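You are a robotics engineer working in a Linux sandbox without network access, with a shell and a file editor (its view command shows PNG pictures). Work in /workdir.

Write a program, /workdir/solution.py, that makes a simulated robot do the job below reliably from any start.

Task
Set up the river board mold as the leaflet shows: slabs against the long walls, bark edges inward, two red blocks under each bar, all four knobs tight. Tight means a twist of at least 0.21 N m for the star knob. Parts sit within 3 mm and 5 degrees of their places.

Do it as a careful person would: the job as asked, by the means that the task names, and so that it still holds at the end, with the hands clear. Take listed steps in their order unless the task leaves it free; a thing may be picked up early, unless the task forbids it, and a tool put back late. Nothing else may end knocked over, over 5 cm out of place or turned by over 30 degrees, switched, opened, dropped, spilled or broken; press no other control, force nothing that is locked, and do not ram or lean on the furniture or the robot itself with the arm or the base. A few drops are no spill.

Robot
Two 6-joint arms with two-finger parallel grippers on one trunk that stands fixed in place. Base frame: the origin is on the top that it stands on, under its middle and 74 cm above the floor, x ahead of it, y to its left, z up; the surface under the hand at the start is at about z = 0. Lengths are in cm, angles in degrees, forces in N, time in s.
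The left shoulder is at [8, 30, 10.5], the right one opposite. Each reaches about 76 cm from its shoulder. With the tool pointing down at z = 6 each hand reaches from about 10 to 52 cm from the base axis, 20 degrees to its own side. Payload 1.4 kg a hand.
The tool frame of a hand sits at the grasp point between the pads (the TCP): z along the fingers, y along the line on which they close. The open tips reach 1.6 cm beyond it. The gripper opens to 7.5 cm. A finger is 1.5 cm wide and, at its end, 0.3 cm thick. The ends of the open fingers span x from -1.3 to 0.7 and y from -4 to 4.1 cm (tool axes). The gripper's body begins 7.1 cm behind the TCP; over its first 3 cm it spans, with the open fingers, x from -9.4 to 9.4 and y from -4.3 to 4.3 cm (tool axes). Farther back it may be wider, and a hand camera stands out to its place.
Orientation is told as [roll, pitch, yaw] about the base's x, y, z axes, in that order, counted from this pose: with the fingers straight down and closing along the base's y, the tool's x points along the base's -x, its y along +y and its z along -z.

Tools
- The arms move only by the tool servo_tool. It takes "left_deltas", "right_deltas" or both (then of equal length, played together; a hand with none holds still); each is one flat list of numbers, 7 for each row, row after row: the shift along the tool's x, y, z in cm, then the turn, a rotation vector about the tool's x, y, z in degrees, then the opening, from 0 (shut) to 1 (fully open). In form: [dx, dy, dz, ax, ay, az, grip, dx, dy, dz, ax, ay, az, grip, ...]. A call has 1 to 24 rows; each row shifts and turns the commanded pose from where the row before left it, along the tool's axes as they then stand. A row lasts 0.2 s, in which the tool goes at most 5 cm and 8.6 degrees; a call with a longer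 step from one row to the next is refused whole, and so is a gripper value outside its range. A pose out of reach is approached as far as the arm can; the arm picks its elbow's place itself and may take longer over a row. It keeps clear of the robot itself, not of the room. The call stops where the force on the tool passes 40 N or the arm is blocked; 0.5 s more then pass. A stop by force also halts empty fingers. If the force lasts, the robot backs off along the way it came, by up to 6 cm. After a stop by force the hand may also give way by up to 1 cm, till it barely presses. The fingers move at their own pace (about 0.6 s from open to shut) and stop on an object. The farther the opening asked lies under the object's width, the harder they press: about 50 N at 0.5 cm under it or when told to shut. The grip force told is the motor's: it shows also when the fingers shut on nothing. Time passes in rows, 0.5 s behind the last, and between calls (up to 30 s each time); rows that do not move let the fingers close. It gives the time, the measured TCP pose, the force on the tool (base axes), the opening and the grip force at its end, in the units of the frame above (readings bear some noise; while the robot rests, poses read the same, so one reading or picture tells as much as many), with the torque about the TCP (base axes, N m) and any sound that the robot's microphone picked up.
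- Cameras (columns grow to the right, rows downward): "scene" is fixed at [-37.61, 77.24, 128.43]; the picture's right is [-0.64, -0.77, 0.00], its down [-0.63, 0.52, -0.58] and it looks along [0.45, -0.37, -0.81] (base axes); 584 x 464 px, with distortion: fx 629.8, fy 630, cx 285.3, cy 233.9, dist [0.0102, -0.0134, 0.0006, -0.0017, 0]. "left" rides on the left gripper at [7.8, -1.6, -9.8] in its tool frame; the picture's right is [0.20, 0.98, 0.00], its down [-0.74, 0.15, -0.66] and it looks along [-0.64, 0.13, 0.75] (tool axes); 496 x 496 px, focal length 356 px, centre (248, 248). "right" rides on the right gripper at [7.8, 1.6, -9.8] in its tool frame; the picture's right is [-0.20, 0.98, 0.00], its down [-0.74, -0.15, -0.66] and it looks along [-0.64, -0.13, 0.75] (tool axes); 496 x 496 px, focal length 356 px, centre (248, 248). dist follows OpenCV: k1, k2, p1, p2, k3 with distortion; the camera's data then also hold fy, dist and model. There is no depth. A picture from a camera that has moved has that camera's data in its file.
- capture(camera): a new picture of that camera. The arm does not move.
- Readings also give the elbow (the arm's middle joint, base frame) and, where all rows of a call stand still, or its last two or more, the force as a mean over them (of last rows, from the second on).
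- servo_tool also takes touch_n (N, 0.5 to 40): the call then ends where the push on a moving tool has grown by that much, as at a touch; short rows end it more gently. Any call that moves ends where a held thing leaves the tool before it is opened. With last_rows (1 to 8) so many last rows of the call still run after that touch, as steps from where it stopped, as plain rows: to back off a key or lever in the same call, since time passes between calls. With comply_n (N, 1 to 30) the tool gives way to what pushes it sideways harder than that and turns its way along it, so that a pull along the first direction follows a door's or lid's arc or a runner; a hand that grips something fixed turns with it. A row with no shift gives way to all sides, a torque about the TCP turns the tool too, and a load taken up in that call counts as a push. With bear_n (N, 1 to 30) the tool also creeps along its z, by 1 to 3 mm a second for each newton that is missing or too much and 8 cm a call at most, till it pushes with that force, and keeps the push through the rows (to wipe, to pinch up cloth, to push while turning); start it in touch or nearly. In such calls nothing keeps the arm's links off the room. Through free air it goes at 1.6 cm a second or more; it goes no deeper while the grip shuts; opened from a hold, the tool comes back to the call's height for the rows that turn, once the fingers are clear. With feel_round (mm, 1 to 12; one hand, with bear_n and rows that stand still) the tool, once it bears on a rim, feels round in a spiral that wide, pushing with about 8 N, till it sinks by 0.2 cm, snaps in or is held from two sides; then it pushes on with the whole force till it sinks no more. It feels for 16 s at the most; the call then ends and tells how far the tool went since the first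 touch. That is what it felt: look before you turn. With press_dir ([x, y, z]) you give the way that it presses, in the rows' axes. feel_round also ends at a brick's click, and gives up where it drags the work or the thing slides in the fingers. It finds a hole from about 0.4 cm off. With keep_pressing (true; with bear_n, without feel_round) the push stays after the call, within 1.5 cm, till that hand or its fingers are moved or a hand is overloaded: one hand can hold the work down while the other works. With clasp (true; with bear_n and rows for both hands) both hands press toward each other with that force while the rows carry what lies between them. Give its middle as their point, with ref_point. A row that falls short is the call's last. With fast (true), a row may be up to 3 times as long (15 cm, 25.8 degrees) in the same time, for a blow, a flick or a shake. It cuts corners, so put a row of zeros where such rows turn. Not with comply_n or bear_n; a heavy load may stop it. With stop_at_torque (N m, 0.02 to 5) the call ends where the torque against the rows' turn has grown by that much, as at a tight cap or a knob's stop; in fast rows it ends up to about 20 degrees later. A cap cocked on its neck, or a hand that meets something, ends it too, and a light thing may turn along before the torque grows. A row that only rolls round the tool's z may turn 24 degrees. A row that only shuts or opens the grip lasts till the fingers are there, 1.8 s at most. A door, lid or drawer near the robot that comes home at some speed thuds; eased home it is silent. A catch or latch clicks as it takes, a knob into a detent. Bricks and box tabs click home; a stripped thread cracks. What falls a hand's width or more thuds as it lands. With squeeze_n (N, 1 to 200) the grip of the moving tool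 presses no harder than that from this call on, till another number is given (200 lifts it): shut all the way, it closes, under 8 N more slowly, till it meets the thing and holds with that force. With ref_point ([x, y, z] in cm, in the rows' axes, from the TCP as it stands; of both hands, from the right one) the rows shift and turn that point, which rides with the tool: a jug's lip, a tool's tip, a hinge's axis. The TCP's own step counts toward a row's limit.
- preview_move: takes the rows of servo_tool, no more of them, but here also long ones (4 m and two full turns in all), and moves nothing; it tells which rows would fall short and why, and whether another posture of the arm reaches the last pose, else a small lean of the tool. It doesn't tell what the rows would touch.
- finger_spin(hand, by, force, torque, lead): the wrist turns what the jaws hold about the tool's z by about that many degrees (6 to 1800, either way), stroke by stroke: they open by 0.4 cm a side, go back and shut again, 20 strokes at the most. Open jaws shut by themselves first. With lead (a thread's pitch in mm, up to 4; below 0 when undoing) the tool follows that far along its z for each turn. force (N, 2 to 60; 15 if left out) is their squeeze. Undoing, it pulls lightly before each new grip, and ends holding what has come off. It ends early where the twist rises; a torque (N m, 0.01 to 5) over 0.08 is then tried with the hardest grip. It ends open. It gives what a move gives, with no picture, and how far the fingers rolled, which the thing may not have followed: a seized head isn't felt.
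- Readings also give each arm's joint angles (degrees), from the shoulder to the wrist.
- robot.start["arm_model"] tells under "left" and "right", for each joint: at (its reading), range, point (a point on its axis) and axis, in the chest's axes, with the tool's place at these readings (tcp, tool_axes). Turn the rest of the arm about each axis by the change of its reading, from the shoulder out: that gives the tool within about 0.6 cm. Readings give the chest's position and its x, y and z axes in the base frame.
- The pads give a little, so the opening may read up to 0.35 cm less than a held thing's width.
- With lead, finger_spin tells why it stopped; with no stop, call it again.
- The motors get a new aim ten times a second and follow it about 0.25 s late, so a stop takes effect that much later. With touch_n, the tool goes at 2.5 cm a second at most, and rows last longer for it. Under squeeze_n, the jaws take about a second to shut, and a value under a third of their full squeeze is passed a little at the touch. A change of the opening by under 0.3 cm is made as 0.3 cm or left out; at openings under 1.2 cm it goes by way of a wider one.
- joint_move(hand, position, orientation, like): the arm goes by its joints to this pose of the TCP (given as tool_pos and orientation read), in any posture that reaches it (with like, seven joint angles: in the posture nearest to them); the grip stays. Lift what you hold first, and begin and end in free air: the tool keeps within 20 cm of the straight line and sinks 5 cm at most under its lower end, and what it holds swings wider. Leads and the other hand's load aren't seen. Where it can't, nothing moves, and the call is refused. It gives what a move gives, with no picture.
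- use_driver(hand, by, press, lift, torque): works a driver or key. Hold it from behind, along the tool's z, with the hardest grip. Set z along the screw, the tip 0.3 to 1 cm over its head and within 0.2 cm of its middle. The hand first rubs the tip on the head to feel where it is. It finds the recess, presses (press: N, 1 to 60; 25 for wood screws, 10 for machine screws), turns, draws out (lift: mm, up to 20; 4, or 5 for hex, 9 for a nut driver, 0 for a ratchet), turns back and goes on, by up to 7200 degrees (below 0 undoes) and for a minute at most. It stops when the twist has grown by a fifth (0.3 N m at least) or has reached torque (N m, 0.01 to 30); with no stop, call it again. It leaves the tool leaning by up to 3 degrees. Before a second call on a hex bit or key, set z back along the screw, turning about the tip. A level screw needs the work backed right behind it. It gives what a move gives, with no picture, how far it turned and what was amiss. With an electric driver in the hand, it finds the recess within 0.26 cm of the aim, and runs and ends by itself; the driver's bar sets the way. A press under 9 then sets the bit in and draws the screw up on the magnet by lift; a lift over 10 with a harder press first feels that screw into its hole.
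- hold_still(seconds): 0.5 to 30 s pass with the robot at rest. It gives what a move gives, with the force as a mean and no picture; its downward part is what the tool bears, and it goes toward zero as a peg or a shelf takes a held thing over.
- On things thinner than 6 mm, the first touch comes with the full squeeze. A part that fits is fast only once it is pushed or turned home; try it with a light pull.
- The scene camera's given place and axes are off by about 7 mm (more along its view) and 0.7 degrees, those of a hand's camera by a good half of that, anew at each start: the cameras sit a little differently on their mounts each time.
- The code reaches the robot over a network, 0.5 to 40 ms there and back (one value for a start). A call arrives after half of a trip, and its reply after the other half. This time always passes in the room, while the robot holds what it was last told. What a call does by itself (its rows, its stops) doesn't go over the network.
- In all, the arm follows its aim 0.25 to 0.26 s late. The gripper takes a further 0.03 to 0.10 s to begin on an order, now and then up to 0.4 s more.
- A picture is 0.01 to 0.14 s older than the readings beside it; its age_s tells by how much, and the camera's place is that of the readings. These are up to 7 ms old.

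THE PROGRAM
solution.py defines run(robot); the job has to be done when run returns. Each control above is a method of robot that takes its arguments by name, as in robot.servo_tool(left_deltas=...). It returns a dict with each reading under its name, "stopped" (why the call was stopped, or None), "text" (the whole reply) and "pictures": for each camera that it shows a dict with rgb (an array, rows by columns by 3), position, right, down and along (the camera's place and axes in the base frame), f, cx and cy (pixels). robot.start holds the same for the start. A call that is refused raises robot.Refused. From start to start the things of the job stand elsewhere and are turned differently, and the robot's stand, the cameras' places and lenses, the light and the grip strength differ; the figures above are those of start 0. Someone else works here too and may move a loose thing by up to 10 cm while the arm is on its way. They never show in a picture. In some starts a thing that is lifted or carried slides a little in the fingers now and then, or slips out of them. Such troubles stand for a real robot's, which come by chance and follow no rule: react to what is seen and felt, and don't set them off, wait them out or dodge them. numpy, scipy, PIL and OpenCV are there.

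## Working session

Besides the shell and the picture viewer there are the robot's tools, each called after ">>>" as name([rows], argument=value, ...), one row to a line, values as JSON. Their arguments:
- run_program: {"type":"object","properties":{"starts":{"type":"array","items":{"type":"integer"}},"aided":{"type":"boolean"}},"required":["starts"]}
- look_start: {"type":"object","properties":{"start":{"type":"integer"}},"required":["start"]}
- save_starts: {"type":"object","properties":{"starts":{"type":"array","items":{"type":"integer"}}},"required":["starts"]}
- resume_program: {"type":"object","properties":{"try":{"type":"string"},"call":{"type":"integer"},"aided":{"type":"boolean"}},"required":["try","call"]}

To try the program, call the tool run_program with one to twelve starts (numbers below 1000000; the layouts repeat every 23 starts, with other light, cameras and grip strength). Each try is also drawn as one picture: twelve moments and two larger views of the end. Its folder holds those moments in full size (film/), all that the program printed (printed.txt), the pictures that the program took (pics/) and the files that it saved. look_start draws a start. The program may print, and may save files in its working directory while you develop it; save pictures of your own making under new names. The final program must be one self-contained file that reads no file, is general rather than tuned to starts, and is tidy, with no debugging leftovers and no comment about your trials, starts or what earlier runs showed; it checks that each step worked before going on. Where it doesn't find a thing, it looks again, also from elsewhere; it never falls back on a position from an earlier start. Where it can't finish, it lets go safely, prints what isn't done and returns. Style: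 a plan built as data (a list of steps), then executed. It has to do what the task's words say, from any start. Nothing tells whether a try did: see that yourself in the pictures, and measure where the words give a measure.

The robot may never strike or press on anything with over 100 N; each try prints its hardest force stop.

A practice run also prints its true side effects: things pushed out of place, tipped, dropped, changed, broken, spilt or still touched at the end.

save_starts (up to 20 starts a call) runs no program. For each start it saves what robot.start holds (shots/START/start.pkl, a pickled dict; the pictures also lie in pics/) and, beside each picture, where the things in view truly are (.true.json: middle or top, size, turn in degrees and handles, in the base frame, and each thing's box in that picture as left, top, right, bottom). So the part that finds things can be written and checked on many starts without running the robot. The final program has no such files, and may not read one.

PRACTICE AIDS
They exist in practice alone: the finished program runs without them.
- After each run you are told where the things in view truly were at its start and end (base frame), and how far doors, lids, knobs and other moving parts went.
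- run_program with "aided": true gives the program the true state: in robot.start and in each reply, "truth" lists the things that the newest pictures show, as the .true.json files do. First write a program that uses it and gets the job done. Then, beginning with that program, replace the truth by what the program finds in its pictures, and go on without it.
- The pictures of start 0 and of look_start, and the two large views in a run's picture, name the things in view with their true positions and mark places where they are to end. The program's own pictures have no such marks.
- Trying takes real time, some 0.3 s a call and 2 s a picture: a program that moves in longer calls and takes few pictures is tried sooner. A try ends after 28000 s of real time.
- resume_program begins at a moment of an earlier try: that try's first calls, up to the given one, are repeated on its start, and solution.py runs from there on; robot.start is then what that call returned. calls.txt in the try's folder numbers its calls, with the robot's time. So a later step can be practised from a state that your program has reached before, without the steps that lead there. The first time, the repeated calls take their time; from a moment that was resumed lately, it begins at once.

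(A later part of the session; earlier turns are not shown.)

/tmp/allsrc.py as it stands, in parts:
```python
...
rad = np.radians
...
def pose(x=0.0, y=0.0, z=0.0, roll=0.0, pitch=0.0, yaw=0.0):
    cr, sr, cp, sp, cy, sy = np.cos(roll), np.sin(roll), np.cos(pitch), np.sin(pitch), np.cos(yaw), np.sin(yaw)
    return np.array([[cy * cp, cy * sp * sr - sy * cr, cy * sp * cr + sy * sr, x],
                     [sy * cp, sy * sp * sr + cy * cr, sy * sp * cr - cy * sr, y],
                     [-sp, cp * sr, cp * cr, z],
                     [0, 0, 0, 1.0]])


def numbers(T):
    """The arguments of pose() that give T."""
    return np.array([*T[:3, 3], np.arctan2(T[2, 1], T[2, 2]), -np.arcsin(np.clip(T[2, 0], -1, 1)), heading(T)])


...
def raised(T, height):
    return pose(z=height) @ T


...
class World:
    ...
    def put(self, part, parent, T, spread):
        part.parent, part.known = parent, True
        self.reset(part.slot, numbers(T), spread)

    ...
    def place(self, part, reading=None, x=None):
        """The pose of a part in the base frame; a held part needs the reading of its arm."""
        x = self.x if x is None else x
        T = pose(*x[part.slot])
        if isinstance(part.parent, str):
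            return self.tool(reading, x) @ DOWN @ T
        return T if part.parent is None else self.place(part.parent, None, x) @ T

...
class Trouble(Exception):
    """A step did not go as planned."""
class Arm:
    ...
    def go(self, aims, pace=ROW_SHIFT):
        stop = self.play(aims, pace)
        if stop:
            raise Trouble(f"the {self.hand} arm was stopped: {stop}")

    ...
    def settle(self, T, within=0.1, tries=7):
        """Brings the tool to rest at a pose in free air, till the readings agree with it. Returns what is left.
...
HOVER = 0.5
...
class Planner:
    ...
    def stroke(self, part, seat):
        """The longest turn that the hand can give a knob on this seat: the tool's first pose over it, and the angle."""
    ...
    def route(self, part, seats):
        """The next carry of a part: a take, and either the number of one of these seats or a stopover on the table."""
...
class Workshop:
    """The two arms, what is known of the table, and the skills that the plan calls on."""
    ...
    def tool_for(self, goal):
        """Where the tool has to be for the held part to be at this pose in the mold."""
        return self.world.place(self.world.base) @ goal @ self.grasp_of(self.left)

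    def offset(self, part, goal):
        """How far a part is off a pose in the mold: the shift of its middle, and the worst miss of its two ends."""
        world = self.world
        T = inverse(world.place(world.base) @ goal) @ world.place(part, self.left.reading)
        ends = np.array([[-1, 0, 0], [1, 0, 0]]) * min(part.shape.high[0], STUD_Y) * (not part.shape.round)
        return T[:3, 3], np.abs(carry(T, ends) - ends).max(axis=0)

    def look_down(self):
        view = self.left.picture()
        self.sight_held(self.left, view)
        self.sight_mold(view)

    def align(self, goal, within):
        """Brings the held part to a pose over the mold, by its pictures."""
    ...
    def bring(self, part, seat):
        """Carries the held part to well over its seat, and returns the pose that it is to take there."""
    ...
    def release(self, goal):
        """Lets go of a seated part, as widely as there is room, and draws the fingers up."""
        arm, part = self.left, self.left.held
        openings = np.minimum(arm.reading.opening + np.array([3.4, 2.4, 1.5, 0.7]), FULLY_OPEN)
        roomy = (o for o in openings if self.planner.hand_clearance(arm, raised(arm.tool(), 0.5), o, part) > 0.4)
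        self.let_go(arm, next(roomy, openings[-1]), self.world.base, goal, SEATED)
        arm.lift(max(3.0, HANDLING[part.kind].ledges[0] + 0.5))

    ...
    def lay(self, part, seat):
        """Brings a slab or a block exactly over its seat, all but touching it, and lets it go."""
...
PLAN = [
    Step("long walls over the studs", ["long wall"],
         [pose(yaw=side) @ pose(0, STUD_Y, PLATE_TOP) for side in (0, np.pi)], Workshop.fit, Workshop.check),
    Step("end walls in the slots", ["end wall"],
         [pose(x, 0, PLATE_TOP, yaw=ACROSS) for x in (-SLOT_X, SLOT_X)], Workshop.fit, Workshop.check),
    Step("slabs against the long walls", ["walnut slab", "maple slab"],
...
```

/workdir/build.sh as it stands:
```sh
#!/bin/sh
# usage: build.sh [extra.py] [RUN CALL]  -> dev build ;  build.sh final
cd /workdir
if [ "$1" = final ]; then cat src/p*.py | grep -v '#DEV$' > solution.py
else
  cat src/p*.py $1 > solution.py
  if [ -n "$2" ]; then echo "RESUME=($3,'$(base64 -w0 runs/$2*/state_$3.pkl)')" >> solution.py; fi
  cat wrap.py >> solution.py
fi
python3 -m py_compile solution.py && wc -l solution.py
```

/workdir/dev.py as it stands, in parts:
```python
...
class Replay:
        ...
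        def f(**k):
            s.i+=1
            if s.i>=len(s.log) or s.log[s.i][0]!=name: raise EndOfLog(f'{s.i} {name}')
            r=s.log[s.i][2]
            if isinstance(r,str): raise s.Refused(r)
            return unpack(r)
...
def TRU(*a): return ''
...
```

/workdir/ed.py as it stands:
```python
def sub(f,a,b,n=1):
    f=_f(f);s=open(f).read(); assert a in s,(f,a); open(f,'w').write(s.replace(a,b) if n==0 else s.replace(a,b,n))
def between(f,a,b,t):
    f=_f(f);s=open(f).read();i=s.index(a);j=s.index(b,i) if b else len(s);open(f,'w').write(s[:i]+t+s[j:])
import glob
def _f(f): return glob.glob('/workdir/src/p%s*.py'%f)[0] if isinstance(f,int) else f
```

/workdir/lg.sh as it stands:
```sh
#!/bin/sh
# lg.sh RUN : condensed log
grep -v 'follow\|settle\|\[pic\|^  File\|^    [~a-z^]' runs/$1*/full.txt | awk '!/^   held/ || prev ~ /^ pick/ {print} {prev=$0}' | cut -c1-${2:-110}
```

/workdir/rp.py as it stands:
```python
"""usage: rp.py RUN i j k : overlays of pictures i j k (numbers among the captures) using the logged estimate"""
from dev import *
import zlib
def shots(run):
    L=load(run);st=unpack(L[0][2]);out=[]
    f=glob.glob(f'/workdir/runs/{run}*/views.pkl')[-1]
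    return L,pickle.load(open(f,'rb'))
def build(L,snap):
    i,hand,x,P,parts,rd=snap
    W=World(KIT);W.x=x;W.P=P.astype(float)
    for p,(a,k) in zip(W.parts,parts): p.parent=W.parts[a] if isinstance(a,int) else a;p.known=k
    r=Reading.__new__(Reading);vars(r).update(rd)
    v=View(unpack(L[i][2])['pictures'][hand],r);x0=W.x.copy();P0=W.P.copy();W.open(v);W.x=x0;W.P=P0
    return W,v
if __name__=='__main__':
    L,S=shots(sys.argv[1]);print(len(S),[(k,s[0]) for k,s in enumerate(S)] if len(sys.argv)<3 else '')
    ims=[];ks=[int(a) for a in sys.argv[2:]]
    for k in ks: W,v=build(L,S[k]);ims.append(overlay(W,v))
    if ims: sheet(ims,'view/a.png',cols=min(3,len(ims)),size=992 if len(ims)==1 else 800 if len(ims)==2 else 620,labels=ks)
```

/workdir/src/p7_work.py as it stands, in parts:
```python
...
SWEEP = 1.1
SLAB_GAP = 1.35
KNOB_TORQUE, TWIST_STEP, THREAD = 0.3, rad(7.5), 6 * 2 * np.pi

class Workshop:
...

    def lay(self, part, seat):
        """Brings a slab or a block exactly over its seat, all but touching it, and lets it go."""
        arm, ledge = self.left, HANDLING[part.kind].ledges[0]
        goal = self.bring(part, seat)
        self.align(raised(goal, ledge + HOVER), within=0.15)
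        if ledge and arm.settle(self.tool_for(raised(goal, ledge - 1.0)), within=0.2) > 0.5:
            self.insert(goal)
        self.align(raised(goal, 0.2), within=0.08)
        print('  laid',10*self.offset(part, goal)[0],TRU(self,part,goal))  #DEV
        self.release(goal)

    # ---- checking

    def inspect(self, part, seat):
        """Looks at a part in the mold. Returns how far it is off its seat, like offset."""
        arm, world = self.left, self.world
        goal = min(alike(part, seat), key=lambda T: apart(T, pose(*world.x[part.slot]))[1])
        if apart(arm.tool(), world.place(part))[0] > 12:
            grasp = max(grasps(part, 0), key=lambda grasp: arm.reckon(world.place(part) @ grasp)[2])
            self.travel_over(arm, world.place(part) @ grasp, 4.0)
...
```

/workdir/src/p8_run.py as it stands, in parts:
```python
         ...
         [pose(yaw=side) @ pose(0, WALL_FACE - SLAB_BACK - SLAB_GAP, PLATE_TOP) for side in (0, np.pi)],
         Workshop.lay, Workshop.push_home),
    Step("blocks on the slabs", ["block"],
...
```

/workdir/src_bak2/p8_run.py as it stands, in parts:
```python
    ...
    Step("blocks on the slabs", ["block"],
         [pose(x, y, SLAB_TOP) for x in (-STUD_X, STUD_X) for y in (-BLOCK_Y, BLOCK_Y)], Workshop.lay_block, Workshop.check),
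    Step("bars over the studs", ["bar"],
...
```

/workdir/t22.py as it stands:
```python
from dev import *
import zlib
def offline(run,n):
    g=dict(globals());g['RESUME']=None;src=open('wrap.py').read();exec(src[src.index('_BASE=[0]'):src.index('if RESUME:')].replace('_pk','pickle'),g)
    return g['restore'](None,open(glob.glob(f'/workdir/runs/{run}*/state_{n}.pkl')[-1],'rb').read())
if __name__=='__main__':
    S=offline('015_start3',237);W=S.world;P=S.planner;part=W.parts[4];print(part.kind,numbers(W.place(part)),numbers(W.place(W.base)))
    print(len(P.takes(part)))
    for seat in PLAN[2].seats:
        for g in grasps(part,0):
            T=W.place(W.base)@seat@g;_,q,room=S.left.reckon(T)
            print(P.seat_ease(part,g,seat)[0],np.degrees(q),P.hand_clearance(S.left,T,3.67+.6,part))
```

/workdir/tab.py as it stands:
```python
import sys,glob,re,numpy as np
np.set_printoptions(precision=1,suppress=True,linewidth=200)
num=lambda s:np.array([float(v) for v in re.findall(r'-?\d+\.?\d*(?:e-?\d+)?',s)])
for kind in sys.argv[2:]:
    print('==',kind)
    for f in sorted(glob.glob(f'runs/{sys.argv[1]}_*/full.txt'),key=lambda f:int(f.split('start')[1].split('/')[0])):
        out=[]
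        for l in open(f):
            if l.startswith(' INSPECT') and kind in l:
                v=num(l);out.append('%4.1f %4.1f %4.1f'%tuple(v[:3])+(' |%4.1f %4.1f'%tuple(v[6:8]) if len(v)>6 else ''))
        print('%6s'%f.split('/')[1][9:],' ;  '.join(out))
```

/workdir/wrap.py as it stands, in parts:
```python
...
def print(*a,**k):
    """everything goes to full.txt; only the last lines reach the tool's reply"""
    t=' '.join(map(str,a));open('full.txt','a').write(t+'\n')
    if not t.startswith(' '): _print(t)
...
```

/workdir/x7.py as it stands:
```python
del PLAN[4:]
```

```bash
cd /workdir; cat > e3.py <<'EOF'
from ed import *
between(7,'    def lay(self','    # ---- checking','''    def lay(self, goal):
        """Brings the held part exactly over its seat, all but touching it, and lets it go."""
        part = self.left.held
        self.align(raised(goal, 0.15), within=0.08)
        print('  laid',10*self.offset(part, goal)[0],TRU(self,part,goal))  #DEV
        if self.offset(part, raised(goal, 0.15))[1].max() > 0.35:
            raise Trouble(f"the {part.kind} does not get down to its place")
        self.release(goal)

    def lay_block(self, part, seat):
        goal = self.bring(part, seat)
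        self.align(raised(goal, HOVER), within=0.2)
        self.lay(goal)

    def lay_slab(self, part, seat):
        """Leads a slab between the end walls, first one end and then the other, and lays it down."""
        goal = self.bring(part, seat)
        way = [goal @ pose(x, 0, height, pitch=-SLAB_TILT) for x, height in SLAB_WAY]
        self.align(way[0], within=0.15)
        for T in way[1:]:
            self.left.settle(self.tool_for(T), within=0.2)
        self.look_down()
        print('  between',10*self.offset(part, way[-1])[1])  #DEV
        if self.offset(part, way[-1])[1][2] > 0.4:
            raise Trouble(f"the {part.kind} has caught on an end wall")
        self.lay(goal @ pose(SLAB_DRIFT))

''')
sub(7,'SLAB_GAP = 1.35\n','''
# A slab is laid off its wall by a finger's room, and against the way that it drifts as it is pushed home.
SLAB_GAP, SLAB_DRIFT, SLAB_TILT = 1.35, 0.08, rad(4)
SLAB_WAY = ((0.35, 4.3), (0.35, 3.0), (-0.15, 3.0), (-0.15, 1.6))
''')
sub(8,'Workshop.lay, Workshop.push_home','Workshop.lay_slab, Workshop.push_home')
sub(8,'Workshop.lay, ','Workshop.lay_block, ')
EOF
python3 e3.py; cat > t32.py <<'EOF'
"""offline routing of all parts after the survey"""
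from t22 import *
def first_state(run): return min(int(f.split('_')[-1][:-4]) for f in glob.glob(f'/workdir/runs/{run}*/state_*.pkl'))
def sim(run):
    S=offline(run,first_state(run));W=S.world;P=S.planner;out=[];t=time.time()
    for step in PLAN:
        parts=[p for p in W.parts if p.kind in step.kinds];todo=list(parts);free=list(range(len(step.seats)));fails=0
        while todo and fails<len(todo):
            todo.sort(key=S.remoteness);part=todo[fails]
            if not part.known: out.append('?'+part.kind);todo.remove(part);continue
            try:
                s=''
                for _ in range(4):
                    take,i,stop=P.route(part,[step.seats[k] for k in free]);s+=take.arm.hand[0]
                    if i is None: W.put(part,None,stop,0)
                    else:
                        seat=step.seats[free.pop(i)]
                        if 'slab' in part.kind: seat=seat@pose(y=SLAB_GAP)
                        if part.kind=='knob': s+='%d'%round(np.degrees(P.stroke(part,seat)[1])/60)
                        W.put(part,W.base,seat,0);break
                else: raise Trouble('loop')
                out.append(s);todo.remove(part);fails=0
            except Trouble as e: out.append('!%s%s'%(part.kind,numbers(W.place(part))[[0,1,5]]));fails+=1
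        out.append('|')
    print(run,' '.join(out),'%.0fs'%(time.time()-t),flush=True)
if __name__=='__main__':
    for r in sys.argv[1:]: sim(r)
EOF
(python3 t32.py 026_start1/ 026_start2/ 026_start5 026_start18 026_start19 026_start20 023_start6 023_start7 023_start8 2>&1 | sed 's#/ # #' > /tmp/a.txt &  python3 t32.py 023_start9 023_start10 023_start11 023_start12 023_start13 023_start14 023_start15 023_start16 023_start17 > /tmp/b.txt 2>&1; wait); cat /tmp/a.txt /tmp/b.txt
```

```text
Traceback (most recent call last):
  File "/workdir/t32.py", line 27, in <module>
    for r in sys.argv[1:]: sim(r)
                           ~~~^^^
  File "/workdir/t32.py", line 5, in sim
    S=offline(run,first_state(run));W=S.world;P=S.planner;out=[];t=time.time()
                  ~~~~~~~~~~~^^^^^
  File "/workdir/t32.py", line 3, in first_state
    def first_state(run): return min(int(f.split('_')[-1][:-4]) for f in glob.glob(f'/workdir/runs/{run}*/state_*.pkl'))
                                 ~~~^^^^^^^^^^^^^^^^^^^^^^^^^^^^^^^^^^^^^^^^^^^^^^^^^^^^^^^^^^^^^^^^^^^^^^^^^^^^^^^^^^^^
ValueError: min() iterable argument is empty
023_start9 l ll | l l | l ll | l l l rl | l l | l3 rl3 ll3 rl3 | 12s
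023_start10 l ll | l l | l ll | l l l rl | l l | l3 l3 l3 rl3 | 10s
023_start11 l l | l l | l l | l l l rl | l l | l3 l3 l3 ll3 | 9s
023_start12 l ll | l l | l ll | l l rl rl | l l | l3 l3 rl3 rl3 | 11s
023_start13 l ll | l l | l ll | l l l l | l rl | l3 l3 rl3 rl3 | 8s
023_start14 l ll | l ll | l l | l l l l | l l | l3 l3 ll3 rl3 | 9s
023_start15 l ll | l l | l rl | l l rl ?block | l rl | l3 l3 rl3 rl3 | 10s
023_start16 l ll | l ll | l rl | l l l l | l l | l3 l3 ll3 rl3 | 10s
023_start17 l ll | l l | l ll | l l l rl | l l | l3 rl3 ll3 rl3 | 11s
```

```bash
cd /workdir; sed -i "s#{run}\*/#{run}/#g" dev.py t22.py rp.py t32.py; sed -i 's#runs/$1\*/#runs/$1/#' lg.sh; sed -i 's#runs/$2\*/#runs/$2/#' build.sh; ./build.sh x7.py; (python3 t32.py 026_start1 026_start2 026_start5 026_start18 026_start19 > /tmp/a.txt 2>&1 &  python3 t32.py 026_start20 023_start6 023_start7 023_start8 > /tmp/b.txt 2>&1; wait); cat /tmp/a.txt /tmp/b.txt
```

```text
1648 solution.py
026_start1 l l | l l | l l | l l l rl | l l | l3 l3 ll3 rl3 | 9s
026_start2 l ll | l l | l l | l l l l | l l | l3 l3 ll3 ll3 | 9s
026_start5 l l | l ll | l l | l l l rl | l l | l3 rl3 ll3 ll3 | 12s
026_start18 l ll | l ?end wall | l l | l ll rl ?block | l l | l3 l3 rl3 rl3 | 11s
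026_start19 l l | l ll | l l | l l l rl | l l | l3 l3 ll3 rl3 | 10s
026_start20 l l | l ll | l l | l l l rl | l l | l3 rl3 ll3 rl3 | 11s
023_start6 l ll | l ll | l rl | l l l rl | l l | l3 l3 l3 ll3 | 11s
023_start7 l ll | l ll | l l | l l l l | l l | l3 l3 l3 rl3 | 10s
023_start8 l ll | l l | l l | rl l l l | l l | l2 ll3 l3 rl3 | 11s
```

>>> run_program(starts=[0,3,4,5,21,22], aided=true)

```text
start 0: the program ran to its end; ended at 680 s after 543 calls; force stops 0; side effects: none; picture: runs/027_start0/film.png
truly, at the start (base frame, cm): mold base middle [34.3, 31.3, 3.8], turned -9.0 degrees; long white wall middle [40.1, 49.8, 1.5], turned -1.0 degrees; yellow end wall middle [12.4, 55.2, 1.5], turned -136.0 degrees; clamp bar middle [40.6, 63.4, 0.5], turned -98.0 degrees; long white wall middle [38.4, 56.7, 1.5], turned 0.0 degrees; yellow end wall middle [41.0, 72.5, 1.5], turned -83.0 degrees; clamp bar middle [37.0, -4.3, 0.5], turned 91.0 degrees; dark walnut slab middle [42.8, 12.7, 0.9], turned -178.0 degrees; pale maple slab middle [34.6, 2.2, 0.9], turned -179.0 degrees; red block middle [11.8, 1.2, 0.6], turned -50.0 degrees; red block middle [19.7, -2.1, 0.6], turned 27.0 degrees; red block middle [37.9, -14.1, 0.6], turned -108.0 degrees; red block middle [49.2, -5.6, 0.6], turned -107.0 degrees; star knob middle [24.9, 76.4, 1.0], turned 14.0 degrees; star knob middle [25.9, 71.1, 1.0], turned 168.0 degrees; star knob middle [24.4, -15.7, 1.0], turned -61.0 degrees
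truly, at the end (base frame, cm): mold base middle [34.3, 31.3, 3.8], turned -9.0 degrees; long white wall middle [35.5, 38.2, 3.7], turned -9.0 degrees; yellow end wall middle [23.0, 33.1, 3.7], turned 171.0 degrees; clamp bar middle [40.6, 63.4, 0.5], turned -98.0 degrees; long white wall middle [33.3, 24.2, 3.7], turned 171.0 degrees; yellow end wall middle [45.8, 29.3, 3.7], turned -9.0 degrees; clamp bar middle [37.0, -4.3, 0.5], turned 91.0 degrees; dark walnut slab middle [35.2, 34.8, 3.1], turned -9.0 degrees; pale maple slab middle [33.6, 27.7, 3.1], turned 171.0 degrees; red block middle [27.9, 28.2, 4.6], turned 108.0 degrees; red block middle [29.0, 35.9, 4.6], turned 63.0 degrees; red block middle [40.8, 34.1, 4.6], turned -27.0 degrees; star knob middle [24.9, 76.4, 1.0], turned 14.0 degrees; star knob middle [25.9, 71.1, 1.0], turned 168.0 degrees; star knob middle [24.4, -15.7, 1.0], turned -61.0 degrees; star knob middle [46.8, -12.9, 1.0], turned 7.0 degrees
survey 17 [-0.37  0.17  0.2   0.25 -1.45  7.94]
SLID long wall [-0.05 -0.07 -1.37 -0.02  0.    0.01]
Trouble with the block: the block is off its place
Trouble with the block: the block is off its place
Trouble with the block: the block is off its place
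The mold is set up.
calls 544 pics 110 real 970 robot 911

start 3: the program ran to its end; ended at 649 s after 488 calls; force stops 0; side effects: none; picture: runs/027_start3/film.png
truly, at the start (base frame, cm): mold base middle [29.0, 34.6, 3.8], turned -175.0 degrees; long white wall middle [33.6, 50.4, 1.5], turned 2.0 degrees; yellow end wall middle [16.6, 65.8, 1.5], turned 84.0 degrees; long white wall middle [30.3, 56.4, 1.5], turned 1.0 degrees; yellow end wall middle [36.9, 69.3, 1.5], turned -99.0 degrees; clamp bar middle [38.4, -2.7, 0.5], turned -88.0 degrees; dark walnut slab middle [42.7, 11.3, 0.9], turned -1.0 degrees; pale maple slab middle [38.5, 3.1, 0.9], turned -177.0 degrees; red block middle [18.5, -6.9, 0.6], turned 156.0 degrees; red block middle [15.0, 0.2, 0.6], turned 121.0 degrees; red block middle [38.2, -13.4, 0.6], turned -56.0 degrees; red block middle [44.7, -15.0, 0.6], turned -164.0 degrees; star knob middle [8.2, 74.3, 1.0], turned 150.0 degrees; star knob middle [21.2, 74.4, 1.0], turned 62.0 degrees; star knob middle [6.4, -8.8, 1.0], turned 159.0 degrees; star knob middle [29.8, -15.0, 1.0], turned -156.0 degrees
truly, at the end (base frame, cm): mold base middle [29.0, 34.6, 3.8], turned -175.0 degrees; long white wall middle [28.4, 41.7, 3.7], turned 5.0 degrees; yellow end wall middle [40.6, 35.7, 3.7], turned 6.0 degrees; clamp bar middle [39.3, 63.1, 0.5], turned -96.0 degrees; long white wall middle [29.8, 27.6, 3.7], turned -175.0 degrees; yellow end wall middle [17.6, 33.5, 3.7], turned 6.0 degrees; clamp bar middle [38.4, -2.7, 0.5], turned -88.0 degrees; dark walnut slab middle [28.8, 38.3, 3.1], turned 5.0 degrees; pale maple slab middle [29.3, 31.0, 3.1], turned -175.0 degrees; red block middle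 [34.7, 39.2, 4.6], turned 71.0 degrees; red block middle [22.8, 38.0, 4.6], turned -173.0 degrees; red block middle [23.3, 30.1, 4.6], turned -140.0 degrees; red block middle [35.4, 31.4, 4.6], turned -69.0 degrees; star knob middle [8.2, 74.3, 1.0], turned 150.0 degrees; star knob middle [6.4, -8.8, 1.0], turned 159.0 degrees; star knob middle [29.8, -15.0, 1.0], turned -156.0 degrees
survey 17 [-0.78 -0.01  0.29  1.6  -1.35 -0.92]
Trouble with the block: the block is off its place
The mold is set up.
calls 489 pics 104 real 1045 robot 987

start 4: the program ran to its end; ended at 593 s after 453 calls; force stops 0; side effects: none; picture: runs/027_start4/film.png
truly, at the start (base frame, cm): mold base middle [32.5, 30.9, 3.8], turned -94.0 degrees; long white wall middle [38.0, 51.0, 1.5], turned -3.0 degrees; yellow end wall middle [12.0, 60.8, 1.5], turned -165.0 degrees; clamp bar middle [32.3, 61.7, 0.5], turned -91.0 degrees; long white wall middle [36.0, 56.7, 1.5], turned -3.0 degrees; yellow end wall middle [45.5, 74.4, 1.5], turned 156.0 degrees; clamp bar middle [39.1, -4.3, 0.5], turned -88.0 degrees; dark walnut slab middle [38.3, 10.7, 0.9], turned 179.0 degrees; pale maple slab middle [44.3, 2.9, 0.9], turned -3.0 degrees; red block middle [25.9, -1.6, 0.6], turned -117.0 degrees; red block middle [26.8, -13.9, 0.6], turned -79.0 degrees; red block middle [32.1, -13.0, 0.6], turned -64.0 degrees; red block middle [42.7, -11.7, 0.6], turned -31.0 degrees; star knob middle [32.1, 78.7, 1.0], turned -167.0 degrees; star knob middle [26.2, 82.9, 1.0], turned -138.0 degrees; star knob middle [19.4, -20.9, 1.0], turned 154.0 degrees
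truly, at the end (base frame, cm): mold base middle [32.5, 30.9, 3.8], turned -94.0 degrees; long white wall middle [39.6, 30.4, 3.7], turned -94.0 degrees; yellow end wall middle [33.5, 42.4, 3.7], turned 86.0 degrees; long white wall middle [25.5, 31.4, 3.7], turned 86.0 degrees; yellow end wall middle [31.7, 19.3, 3.7], turned 86.0 degrees; clamp bar middle [39.1, -4.3, 0.5], turned -88.0 degrees; dark walnut slab middle [36.2, 30.5, 3.1], turned -94.0 degrees; pale maple slab middle [28.9, 31.4, 3.1], turned 86.0 degrees; red block middle [28.0, 25.2, 4.6], turned -121.0 degrees; red block middle [29.0, 37.2, 4.6], turned -83.0 degrees; red block middle [36.8, 36.6, 4.6], turned -99.0 degrees; red block middle [36.0, 24.6, 4.6], turned 129.0 degrees; star knob middle [32.1, 78.7, 1.0], turned -167.0 degrees; star knob middle [26.2, 82.9, 1.0], turned -138.0 degrees; star knob middle [19.4, -20.9, 1.0], turned 154.0 degrees; star knob middle [39.9, -21.0, 1.0], turned 7.0 degrees
survey 17 [-0.02 -0.47  0.64  3.85  2.46  0.1 ]
Trouble with the block: the left arm was stopped: stopped in row 4 (left hand): the held thing left the tool; the commanded pose is now the measured one
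The mold is set up.
calls 454 pics 89 real 854 robot 806

start 5: the program ran to its end; ended at 552 s after 449 calls; force stops 0; side effects: none; picture: runs/027_start5/film.png
truly, at the start (base frame, cm): mold base middle [33.3, 30.9, 3.8], turned -88.0 degrees; long white wall middle [22.1, 49.8, 1.5], turned 3.0 degrees; yellow end wall middle [24.3, 69.4, 1.5], turned -85.0 degrees; clamp bar middle [32.1, 64.1, 0.5], turned -81.0 degrees; long white wall middle [33.9, 57.1, 1.5], turned -5.0 degrees; yellow end wall middle [43.7, 78.0, 1.5], turned 10.0 degrees; clamp bar middle [39.7, -6.4, 0.5], turned -90.0 degrees; dark walnut slab middle [33.1, 8.9, 0.9], turned -173.0 degrees; pale maple slab middle [29.1, 1.0, 0.9], turned -176.0 degrees; red block middle [14.0, -10.6, 0.6], turned -78.0 degrees; red block middle [28.7, -13.1, 0.6], turned 52.0 degrees; red block middle [33.3, -15.5, 0.6], turned 13.0 degrees; red block middle [39.8, -19.2, 0.6], turned -4.0 degrees; star knob middle [23.4, 81.5, 1.0], turned 48.0 degrees; star knob middle [30.8, 75.5, 1.0], turned 0.0 degrees; star knob middle [7.6, -10.9, 1.0], turned -120.0 degrees
truly, at the end (base frame, cm): mold base middle [33.3, 30.9, 3.8], turned -88.0 degrees; long white wall middle [26.2, 30.7, 3.7], turned 92.0 degrees; yellow end wall middle [33.0, 42.6, 3.7], turned -88.0 degrees; clamp bar middle [32.1, 64.1, 0.5], turned -81.0 degrees; long white wall middle [40.4, 31.3, 3.7], turned -88.0 degrees; yellow end wall middle [33.6, 19.4, 3.7], turned -88.0 degrees; clamp bar middle [39.7, -6.4, 0.5], turned -90.0 degrees; dark walnut slab middle [37.0, 31.1, 3.1], turned -88.0 degrees; pale maple slab middle [29.6, 31.1, 3.1], turned 92.0 degrees; red block middle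 [29.7, 24.7, 4.6], turned -76.0 degrees; red block middle [29.1, 36.8, 4.6], turned -154.0 degrees; red block middle [37.0, 37.1, 4.6], turned 17.0 degrees; red block middle [37.3, 25.1, 4.6], turned -1.0 degrees; star knob middle [23.4, 81.5, 1.0], turned 48.0 degrees; star knob middle [30.8, 75.5, 1.0], turned 0.0 degrees; star knob middle [7.6, -10.9, 1.0], turned -120.0 degrees
survey 17 [ 0.23 -0.26  0.03  0.98  2.25  2.24]
Trouble with the block: the block is off its place
The mold is set up.
calls 450 pics 91 real 829 robot 776

start 21: the program ran to its end; ended at 649 s after 518 calls; force stops 0; side effects: none; picture: runs/027_start21/film.png
truly, at the start (base frame, cm): mold base middle [32.1, 27.5, 3.8], turned -178.0 degrees; long white wall middle [33.9, 42.5, 1.5], turned 1.0 degrees; yellow end wall middle [9.4, 64.5, 1.5], turned 96.0 degrees; clamp bar middle [23.2, 55.9, 0.5], turned -83.0 degrees; long white wall middle [30.0, 49.0, 1.5], turned -5.0 degrees; yellow end wall middle [36.9, 66.5, 1.5], turned 24.0 degrees; clamp bar middle [40.2, -4.8, 0.5], turned -88.0 degrees; dark walnut slab middle [38.2, 12.4, 0.9], turned -175.0 degrees; pale maple slab middle [34.4, 2.3, 0.9], turned -172.0 degrees; red block middle [21.4, -10.9, 0.6], turned 84.0 degrees; red block middle [16.1, -1.4, 0.6], turned -74.0 degrees; red block middle [33.0, -13.0, 0.6], turned 89.0 degrees; red block middle [53.7, -3.4, 0.6], turned -38.0 degrees; star knob middle [15.9, 76.3, 1.0], turned -75.0 degrees; star knob middle [28.9, 81.7, 1.0], turned -136.0 degrees; star knob middle [9.1, -13.5, 1.0], turned -148.0 degrees
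truly, at the end (base frame, cm): mold base middle [32.1, 27.5, 3.8], turned -178.0 degrees; long white wall middle [32.4, 20.5, 3.7], turned -178.0 degrees; yellow end wall middle [20.6, 27.2, 3.7], turned 2.0 degrees; clamp bar middle [23.2, 55.9, 0.5], turned -83.0 degrees; long white wall middle [32.0, 34.6, 3.7], turned 2.0 degrees; yellow end wall middle [43.8, 27.8, 3.7], turned 2.0 degrees; clamp bar middle [40.2, -4.8, 0.5], turned -88.0 degrees; dark walnut slab middle [32.1, 23.9, 3.1], turned -178.0 degrees; pale maple slab middle [32.3, 31.2, 3.1], turned 2.0 degrees; red block middle [26.2, 23.2, 4.6], turned 147.0 degrees; red block middle [38.3, 23.7, 4.6], turned -11.0 degrees; red block middle [38.1, 31.8, 4.6], turned 2.0 degrees; red block middle [25.9, 31.4, 4.6], turned -126.0 degrees; star knob middle [15.9, 76.3, 1.0], turned -75.0 degrees; star knob middle [28.9, 81.7, 1.0], turned -136.0 degrees; star knob middle [9.1, -13.5, 1.0], turned -148.0 degrees
survey 17 [ 0.01 -0.58  0.18  0.26  3.11 -1.22]
Trouble with the long wall: the left arm was stopped: stopped in row 6 (left hand): the held thing left the tool; the commanded pose is now the measured one
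Trouble with the block: the block is off its place
Trouble with the block: the block is off its place
Trouble with the block: the block is off its place
The mold is set up.
calls 519 pics 108 real 965 robot 897

start 22: the program ran to its end; ended at 625 s after 466 calls; force stops 0; side effects: none; picture: runs/027_start22/film.png
truly, at the start (base frame, cm): mold base middle [34.2, 25.4, 3.8], turned 2.0 degrees; long white wall middle [29.7, 46.3, 1.5], turned 25.0 degrees; yellow end wall middle [8.6, 69.0, 1.5], turned 177.0 degrees; clamp bar middle [34.0, 64.4, 0.5], turned -89.0 degrees; long white wall middle [25.6, 57.1, 1.5], turned -1.0 degrees; yellow end wall middle [38.4, 77.6, 1.5], turned 175.0 degrees; clamp bar middle [32.3, -8.4, 0.5], turned 73.0 degrees; dark walnut slab middle [33.5, 9.9, 0.9], turned -178.0 degrees; pale maple slab middle [42.3, 1.2, 0.9], turned 168.0 degrees; red block middle [21.6, -1.4, 0.6], turned -96.0 degrees; red block middle [20.1, -6.0, 0.6], turned 122.0 degrees; red block middle [37.3, -19.7, 0.6], turned -162.0 degrees; red block middle [30.7, -19.7, 0.6], turned 116.0 degrees; star knob middle [24.5, 72.5, 1.0], turned 114.0 degrees; star knob middle [30.4, 74.4, 1.0], turned -102.0 degrees; star knob middle [19.9, -19.6, 1.0], turned -30.0 degrees
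truly, at the end (base frame, cm): mold base middle [34.2, 25.4, 3.8], turned 2.0 degrees; long white wall middle [34.0, 32.4, 3.7], turned 2.0 degrees; yellow end wall middle [45.8, 25.9, 3.7], turned -178.0 degrees; clamp bar middle [34.0, 64.4, 0.5], turned -89.0 degrees; long white wall middle [34.5, 18.3, 3.7], turned -178.0 degrees; yellow end wall middle [22.7, 24.7, 3.7], turned -178.0 degrees; clamp bar middle [32.3, -8.4, 0.5], turned 73.0 degrees; dark walnut slab middle [34.4, 21.7, 3.1], turned -178.0 degrees; pale maple slab middle [34.2, 29.0, 3.1], turned 2.0 degrees; red block middle [40.4, 21.6, 4.6], turned 86.0 degrees; red block middle [40.0, 29.5, 4.6], turned 34.0 degrees; red block middle [34.4, -28.8, 0.6], turned -171.0 degrees; red block middle [28.0, 28.9, 4.6], turned 89.0 degrees; star knob middle [24.5, 72.5, 1.0], turned 114.0 degrees; star knob middle [30.4, 74.4, 1.0], turned -102.0 degrees; star knob middle [19.9, -19.6, 1.0], turned -30.0 degrees
survey 17 [ 0.19 -0.41 -0.14 -0.33  0.64  1.13]
Trouble with the block: no way to carry the block was found
Trouble with the block: no way to carry the block was found
Trouble with the block: no way to carry the block was found
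Trouble with the block: no way to carry the block was found
Trouble with the block: no way to carry the block was found
Not done: blocks on the slabs
calls 467 pics 94 real 951 robot 882
```

```bash
cd /workdir; python3 tab.py 027 slab block; grep -h 'between' runs/027*/full.txt | cut -c10-40 | tr '\n' ' '; echo; ./lg.sh 027_start0 | grep -A200 'pick block' | grep -v checkp | head -60; ./lg.sh 027_start22 | grep -B8 -m1 Trouble
```

```text
== slab
     0  2.4 -0.3 -0.0 | 1.5  0.0 ;   1.3  2.4 -0.1 | 1.3  0.7 ;   0.9 -0.7 -0.0 | 1.6 -1.0 ;  -0.6  0.6 -0.2 |-0.7  0.3
     3  2.1  0.9  0.1 | 3.0  0.3 ;   1.4  0.4 -0.1 | 1.2  1.0 ;   0.7  0.2 -0.0 | 0.9 -0.5 ;   0.6  0.6  0.0 | 0.1  0.1
     4  1.5  0.5 -0.1 | 2.4  0.7 ;   0.9  0.6 -0.1 | 1.4  1.2 ;   1.3 -0.2  0.1 | 1.5 -0.3 ;   1.7  0.1  0.1 | 2.5  0.3
     5  0.1 -0.7  0.0 | 0.7 -1.5 ;  -0.5  0.9 -0.1 |-0.7  1.1 ;   2.3 -0.8 -0.0 | 3.8 -0.6 ;   2.2  0.3  0.0 | 3.3  0.9
    21  1.3 -0.9  0.0 | 1.7 -1.6 ;   1.2  0.3 -0.1 | 1.3 -0.0 ;   0.7 -0.5  0.1 | 1.8 -0.6 ;   2.3  0.5  0.0 | 3.3  0.9
    22 -0.3  0.6  0.0 |-0.2  0.5 ;  -0.9  0.2 -0.0 |-0.7  1.1 ;   0.2 -0.4 -0.1 | 0.8 -0.5 ;   1.6  0.3 -0.1 | 1.3 -0.0
== block
     0 -3.0  0.1  0.0 |-4.2  0.6 ;  -0.2 -0.4 -0.0 |-1.6 -1.6 ;  -3.0 -0.5  0.0 |-3.3  0.4 ;  -1.0  0.7  0.1 |-1.2  0.2 ;  -1.5  2.1  0.0 |-1.6  2.7 ;  -0.4  0.2 -0.0 | 0.7  0.5 ;   0.2  0.6  0.0 |-0.5  1.9
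     3  1.2 -0.5  0.1 | 0.8 -0.9 ;  -1.4  0.5  0.1 |-1.9  0.8 ;   0.7 -0.8  0.0 | 0.9 -0.7 ;  -2.3 -0.5 -0.0 |-1.4 -0.7 ;   1.1 -0.2  0.0 | 1.5 -1.0
     4 -0.8  0.2 -0.0 |-1.9 -0.0 ;   0.1 -0.3 -0.0 |-0.3  0.4 ;  -0.1 -0.3  0.1 |-0.0 -0.2 ;  -0.3  0.0  0.1 |-0.5 -0.1
     5  0.7 -1.1  0.1 | 0.9 -0.7 ;   0.6  0.3  0.0 | 1.0  0.1 ;  -2.0 -0.4 -0.1 |-1.9  0.7 ;  -0.8 -0.1  0.0 |-1.1  0.6 ;   0.4 -0.4  0.0 | 0.1  0.7
    21 -0.6 -0.4  0.1 |-0.7 -1.1 ;  -1.7 -0.3  0.1 |-1.9 -0.6 ;  -5.4 -1.1 -0.1 |-5.2 -2.2 ;  -1.5 -1.6 -0.1 |-2.1 -0.6 ;  -1.9 -0.8 -0.1 |-3.1 -0.6 ;  -1.5  0.6 -0.1 |-1.9  1.5 ;  -1.1 -1.1 -0.0 |-2.1 -0.6
    22 -0.0  0.6  0.1 |-0.6  1.1 ;   0.2 -0.2 -0.0 | 0.1 -0.6 ;  -0.5 -1.0  0.0 | 0.3 -2.0
 [0.06 2.13 1.14]  [0.12 1.22 0.57]  [0.07 1.42 1.55]  [0.87 2.22 2.3 ]  [0.3  0.9  1.08]  [1.1  1.4  1.61]  [0.23 0.88 1.45]  [1.01 0.39 2.42]  [1.   0.28 1.13]  [0.67 1.29 0.65]  [0.83 0.73 0.73]  [0.45 0.54 0.91] 
 pick block left [12.04  0.71  0.  ] moved 0.13 0.1
   held [ 0.14  0.09 -1.73 -1.23 -0.5  59.99] 2.22
  align [ 1.1  -0.21 -0.99] [1.1  0.21 0.99]
  align [-0.25  0.39  0.44] [0.25 0.39 0.44]
  laid [-0.25  0.39  1.94] ('true', array([-1.97,  1.1 ,  3.2 ]))
 INSPECT block [-3.01  0.13  0.  ] [3.01 0.13 0.  ] ('true', array([-4.15,  0.62,  0.2 ]))
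Trouble with the block: the block is off its place
 pick block left [19.88 -2.64  0.01] moved 0.03 0.1
   held [ 0.05  0.06 -1.94  0.21 -1.19  0.  ] 2.2
  align [0.61 0.1  0.27] [0.61 0.1  0.27]
  align [-0.4  -0.08  0.08] [0.4  0.08 0.08]
  laid [-0.4  -0.08  1.58] ('true', array([-2.62, -1.79,  4.2 ]))
 INSPECT block [-0.19 -0.36 -0.01] [0.19 0.36 0.01] ('true', array([-1.63, -1.64,  0.2 ]))
 pick block left [ 38.03 -14.91   0.  ] moved 0.26 0.1
   held [-0.49  0.04 -1.81 24.14  2.47 90.3 ] 2.21
  align [ 0.27 -0.07  0.34] [0.27 0.07 0.34]
  align [0.6  0.46 0.07] [0.6  0.46 0.07]
  laid [0.6  0.46 1.57] ('true', array([-0.14, -0.12,  1.2 ]))
 INSPECT block [-3.01 -0.52  0.03] [3.01 0.52 0.03] ('true', array([-3.26,  0.4 ,  0.2 ]))
Trouble with the block: the block is off its place
 pick block left [49.48 -6.12 -0.  ] moved 0.07 0.1
 pick block right [49.41 -6.2  -0.  ] moved 0.10 0.1
   held [ 0.13 -0.06 -2.23  0.09 10.28 -0.02] 2.19
 set down [39.08  5.97 -0.12  0.    0.    0.  ]
 pick block left [38.82  6.16  0.  ] moved 0.33 0.0
   held [ 0.08  0.04 -1.91 -0.25 -1.14 -0.  ] 2.22
  align [ 0.43 -0.41  0.07] [0.43 0.41 0.07]
  align [-0.26 -0.13  0.07] [0.26 0.13 0.07]
  laid [-0.26 -0.13  1.57] ('true', array([-2.01, -0.96,  3.2 ]))
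 INSPECT block [-1.02  0.65  0.07] [1.02 0.65 0.07] ('true', array([-1.18,  0.18,  0.2 ]))
 pick block left [29.5  35.58  2.99] moved 0.02 0.0
   held [ 0.05 -0.03 -1.92 -0.57 -0.82 89.99] 2.35
  align [-0.17 -0.91  0.3 ] [0.17 0.91 0.3 ]
  align [-0.62 -0.21 -0.37] [0.62 0.21 0.37]
  laid [-0.62 -0.21  1.13] ('true', array([-1.44,  1.7 ,  3.2 ]))
 INSPECT block [-1.48  2.1   0.03] [1.48 2.1  0.03] ('true', array([-1.6 ,  2.69,  0.2 ]))
Trouble with the block: the block is off its place
 pick block left [40.12 25.72  2.47] moved 0.14 0.1
   held [ 0.25  0.   -1.89 -0.72 -0.94 59.99] 2.34
  align [ 0.21  0.72 -0.72] [0.21 0.72 0.72]
  align [-0.01  0.07 -0.73] [0.01 0.07 0.73]
  laid [-0.01  0.07  0.77] ('true', array([0.08, 1.23, 3.2 ]))
 INSPECT block [-0.36  0.19 -0.01] [0.36 0.19 0.01] ('true', array([0.71, 0.46, 0.2 ]))
 pick block left [29.34 35.28  2.99] moved 0.01 0.0
   held [-0.01 -0.03 -1.96 -0.56 -0.3  90.  ] 2.21
  align [ 0.5  -0.16  0.05] [0.5  0.16 0.05]
  align [ 0.79 -0.59 -0.49] [0.79 0.59 0.49]
  laid [ 0.79 -0.59  1.01] ('true', array([-0.46,  1.86,  3.2 ]))
 INSPECT block [0.18 0.61 0.03] [0.18 0.61 0.03] ('true', array([-0.46,  1.86,  0.2 ]))
The mold is set up.
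calls 544 pics 110 real 970 robot 911

  align [-0.09 -0.26 -0.03] [0.09 0.26 0.03]
  align [0.92 0.5  0.25] [0.92 0.5  0.25]
  align [-0.38  0.89 -0.2 ] [0.38 0.89 0.2 ]
  align [-0.15 -0.15 -0.41] [0.15 0.15 0.41]
  laid [-0.15 -0.15  1.09] ('true', array([ 0.29, -1.98,  0.2 ]))
 INSPECT block [-0.48 -0.96  0.04] [0.48 0.96 0.04] ('true', array([ 0.29, -1.98,  0.2 ]))
 == checkpoint 455  t=593
 pick block right [ 34.91 -28.79   0.  ] moved 9.34 0.1
Trouble with the block: no way to carry the block was found
```

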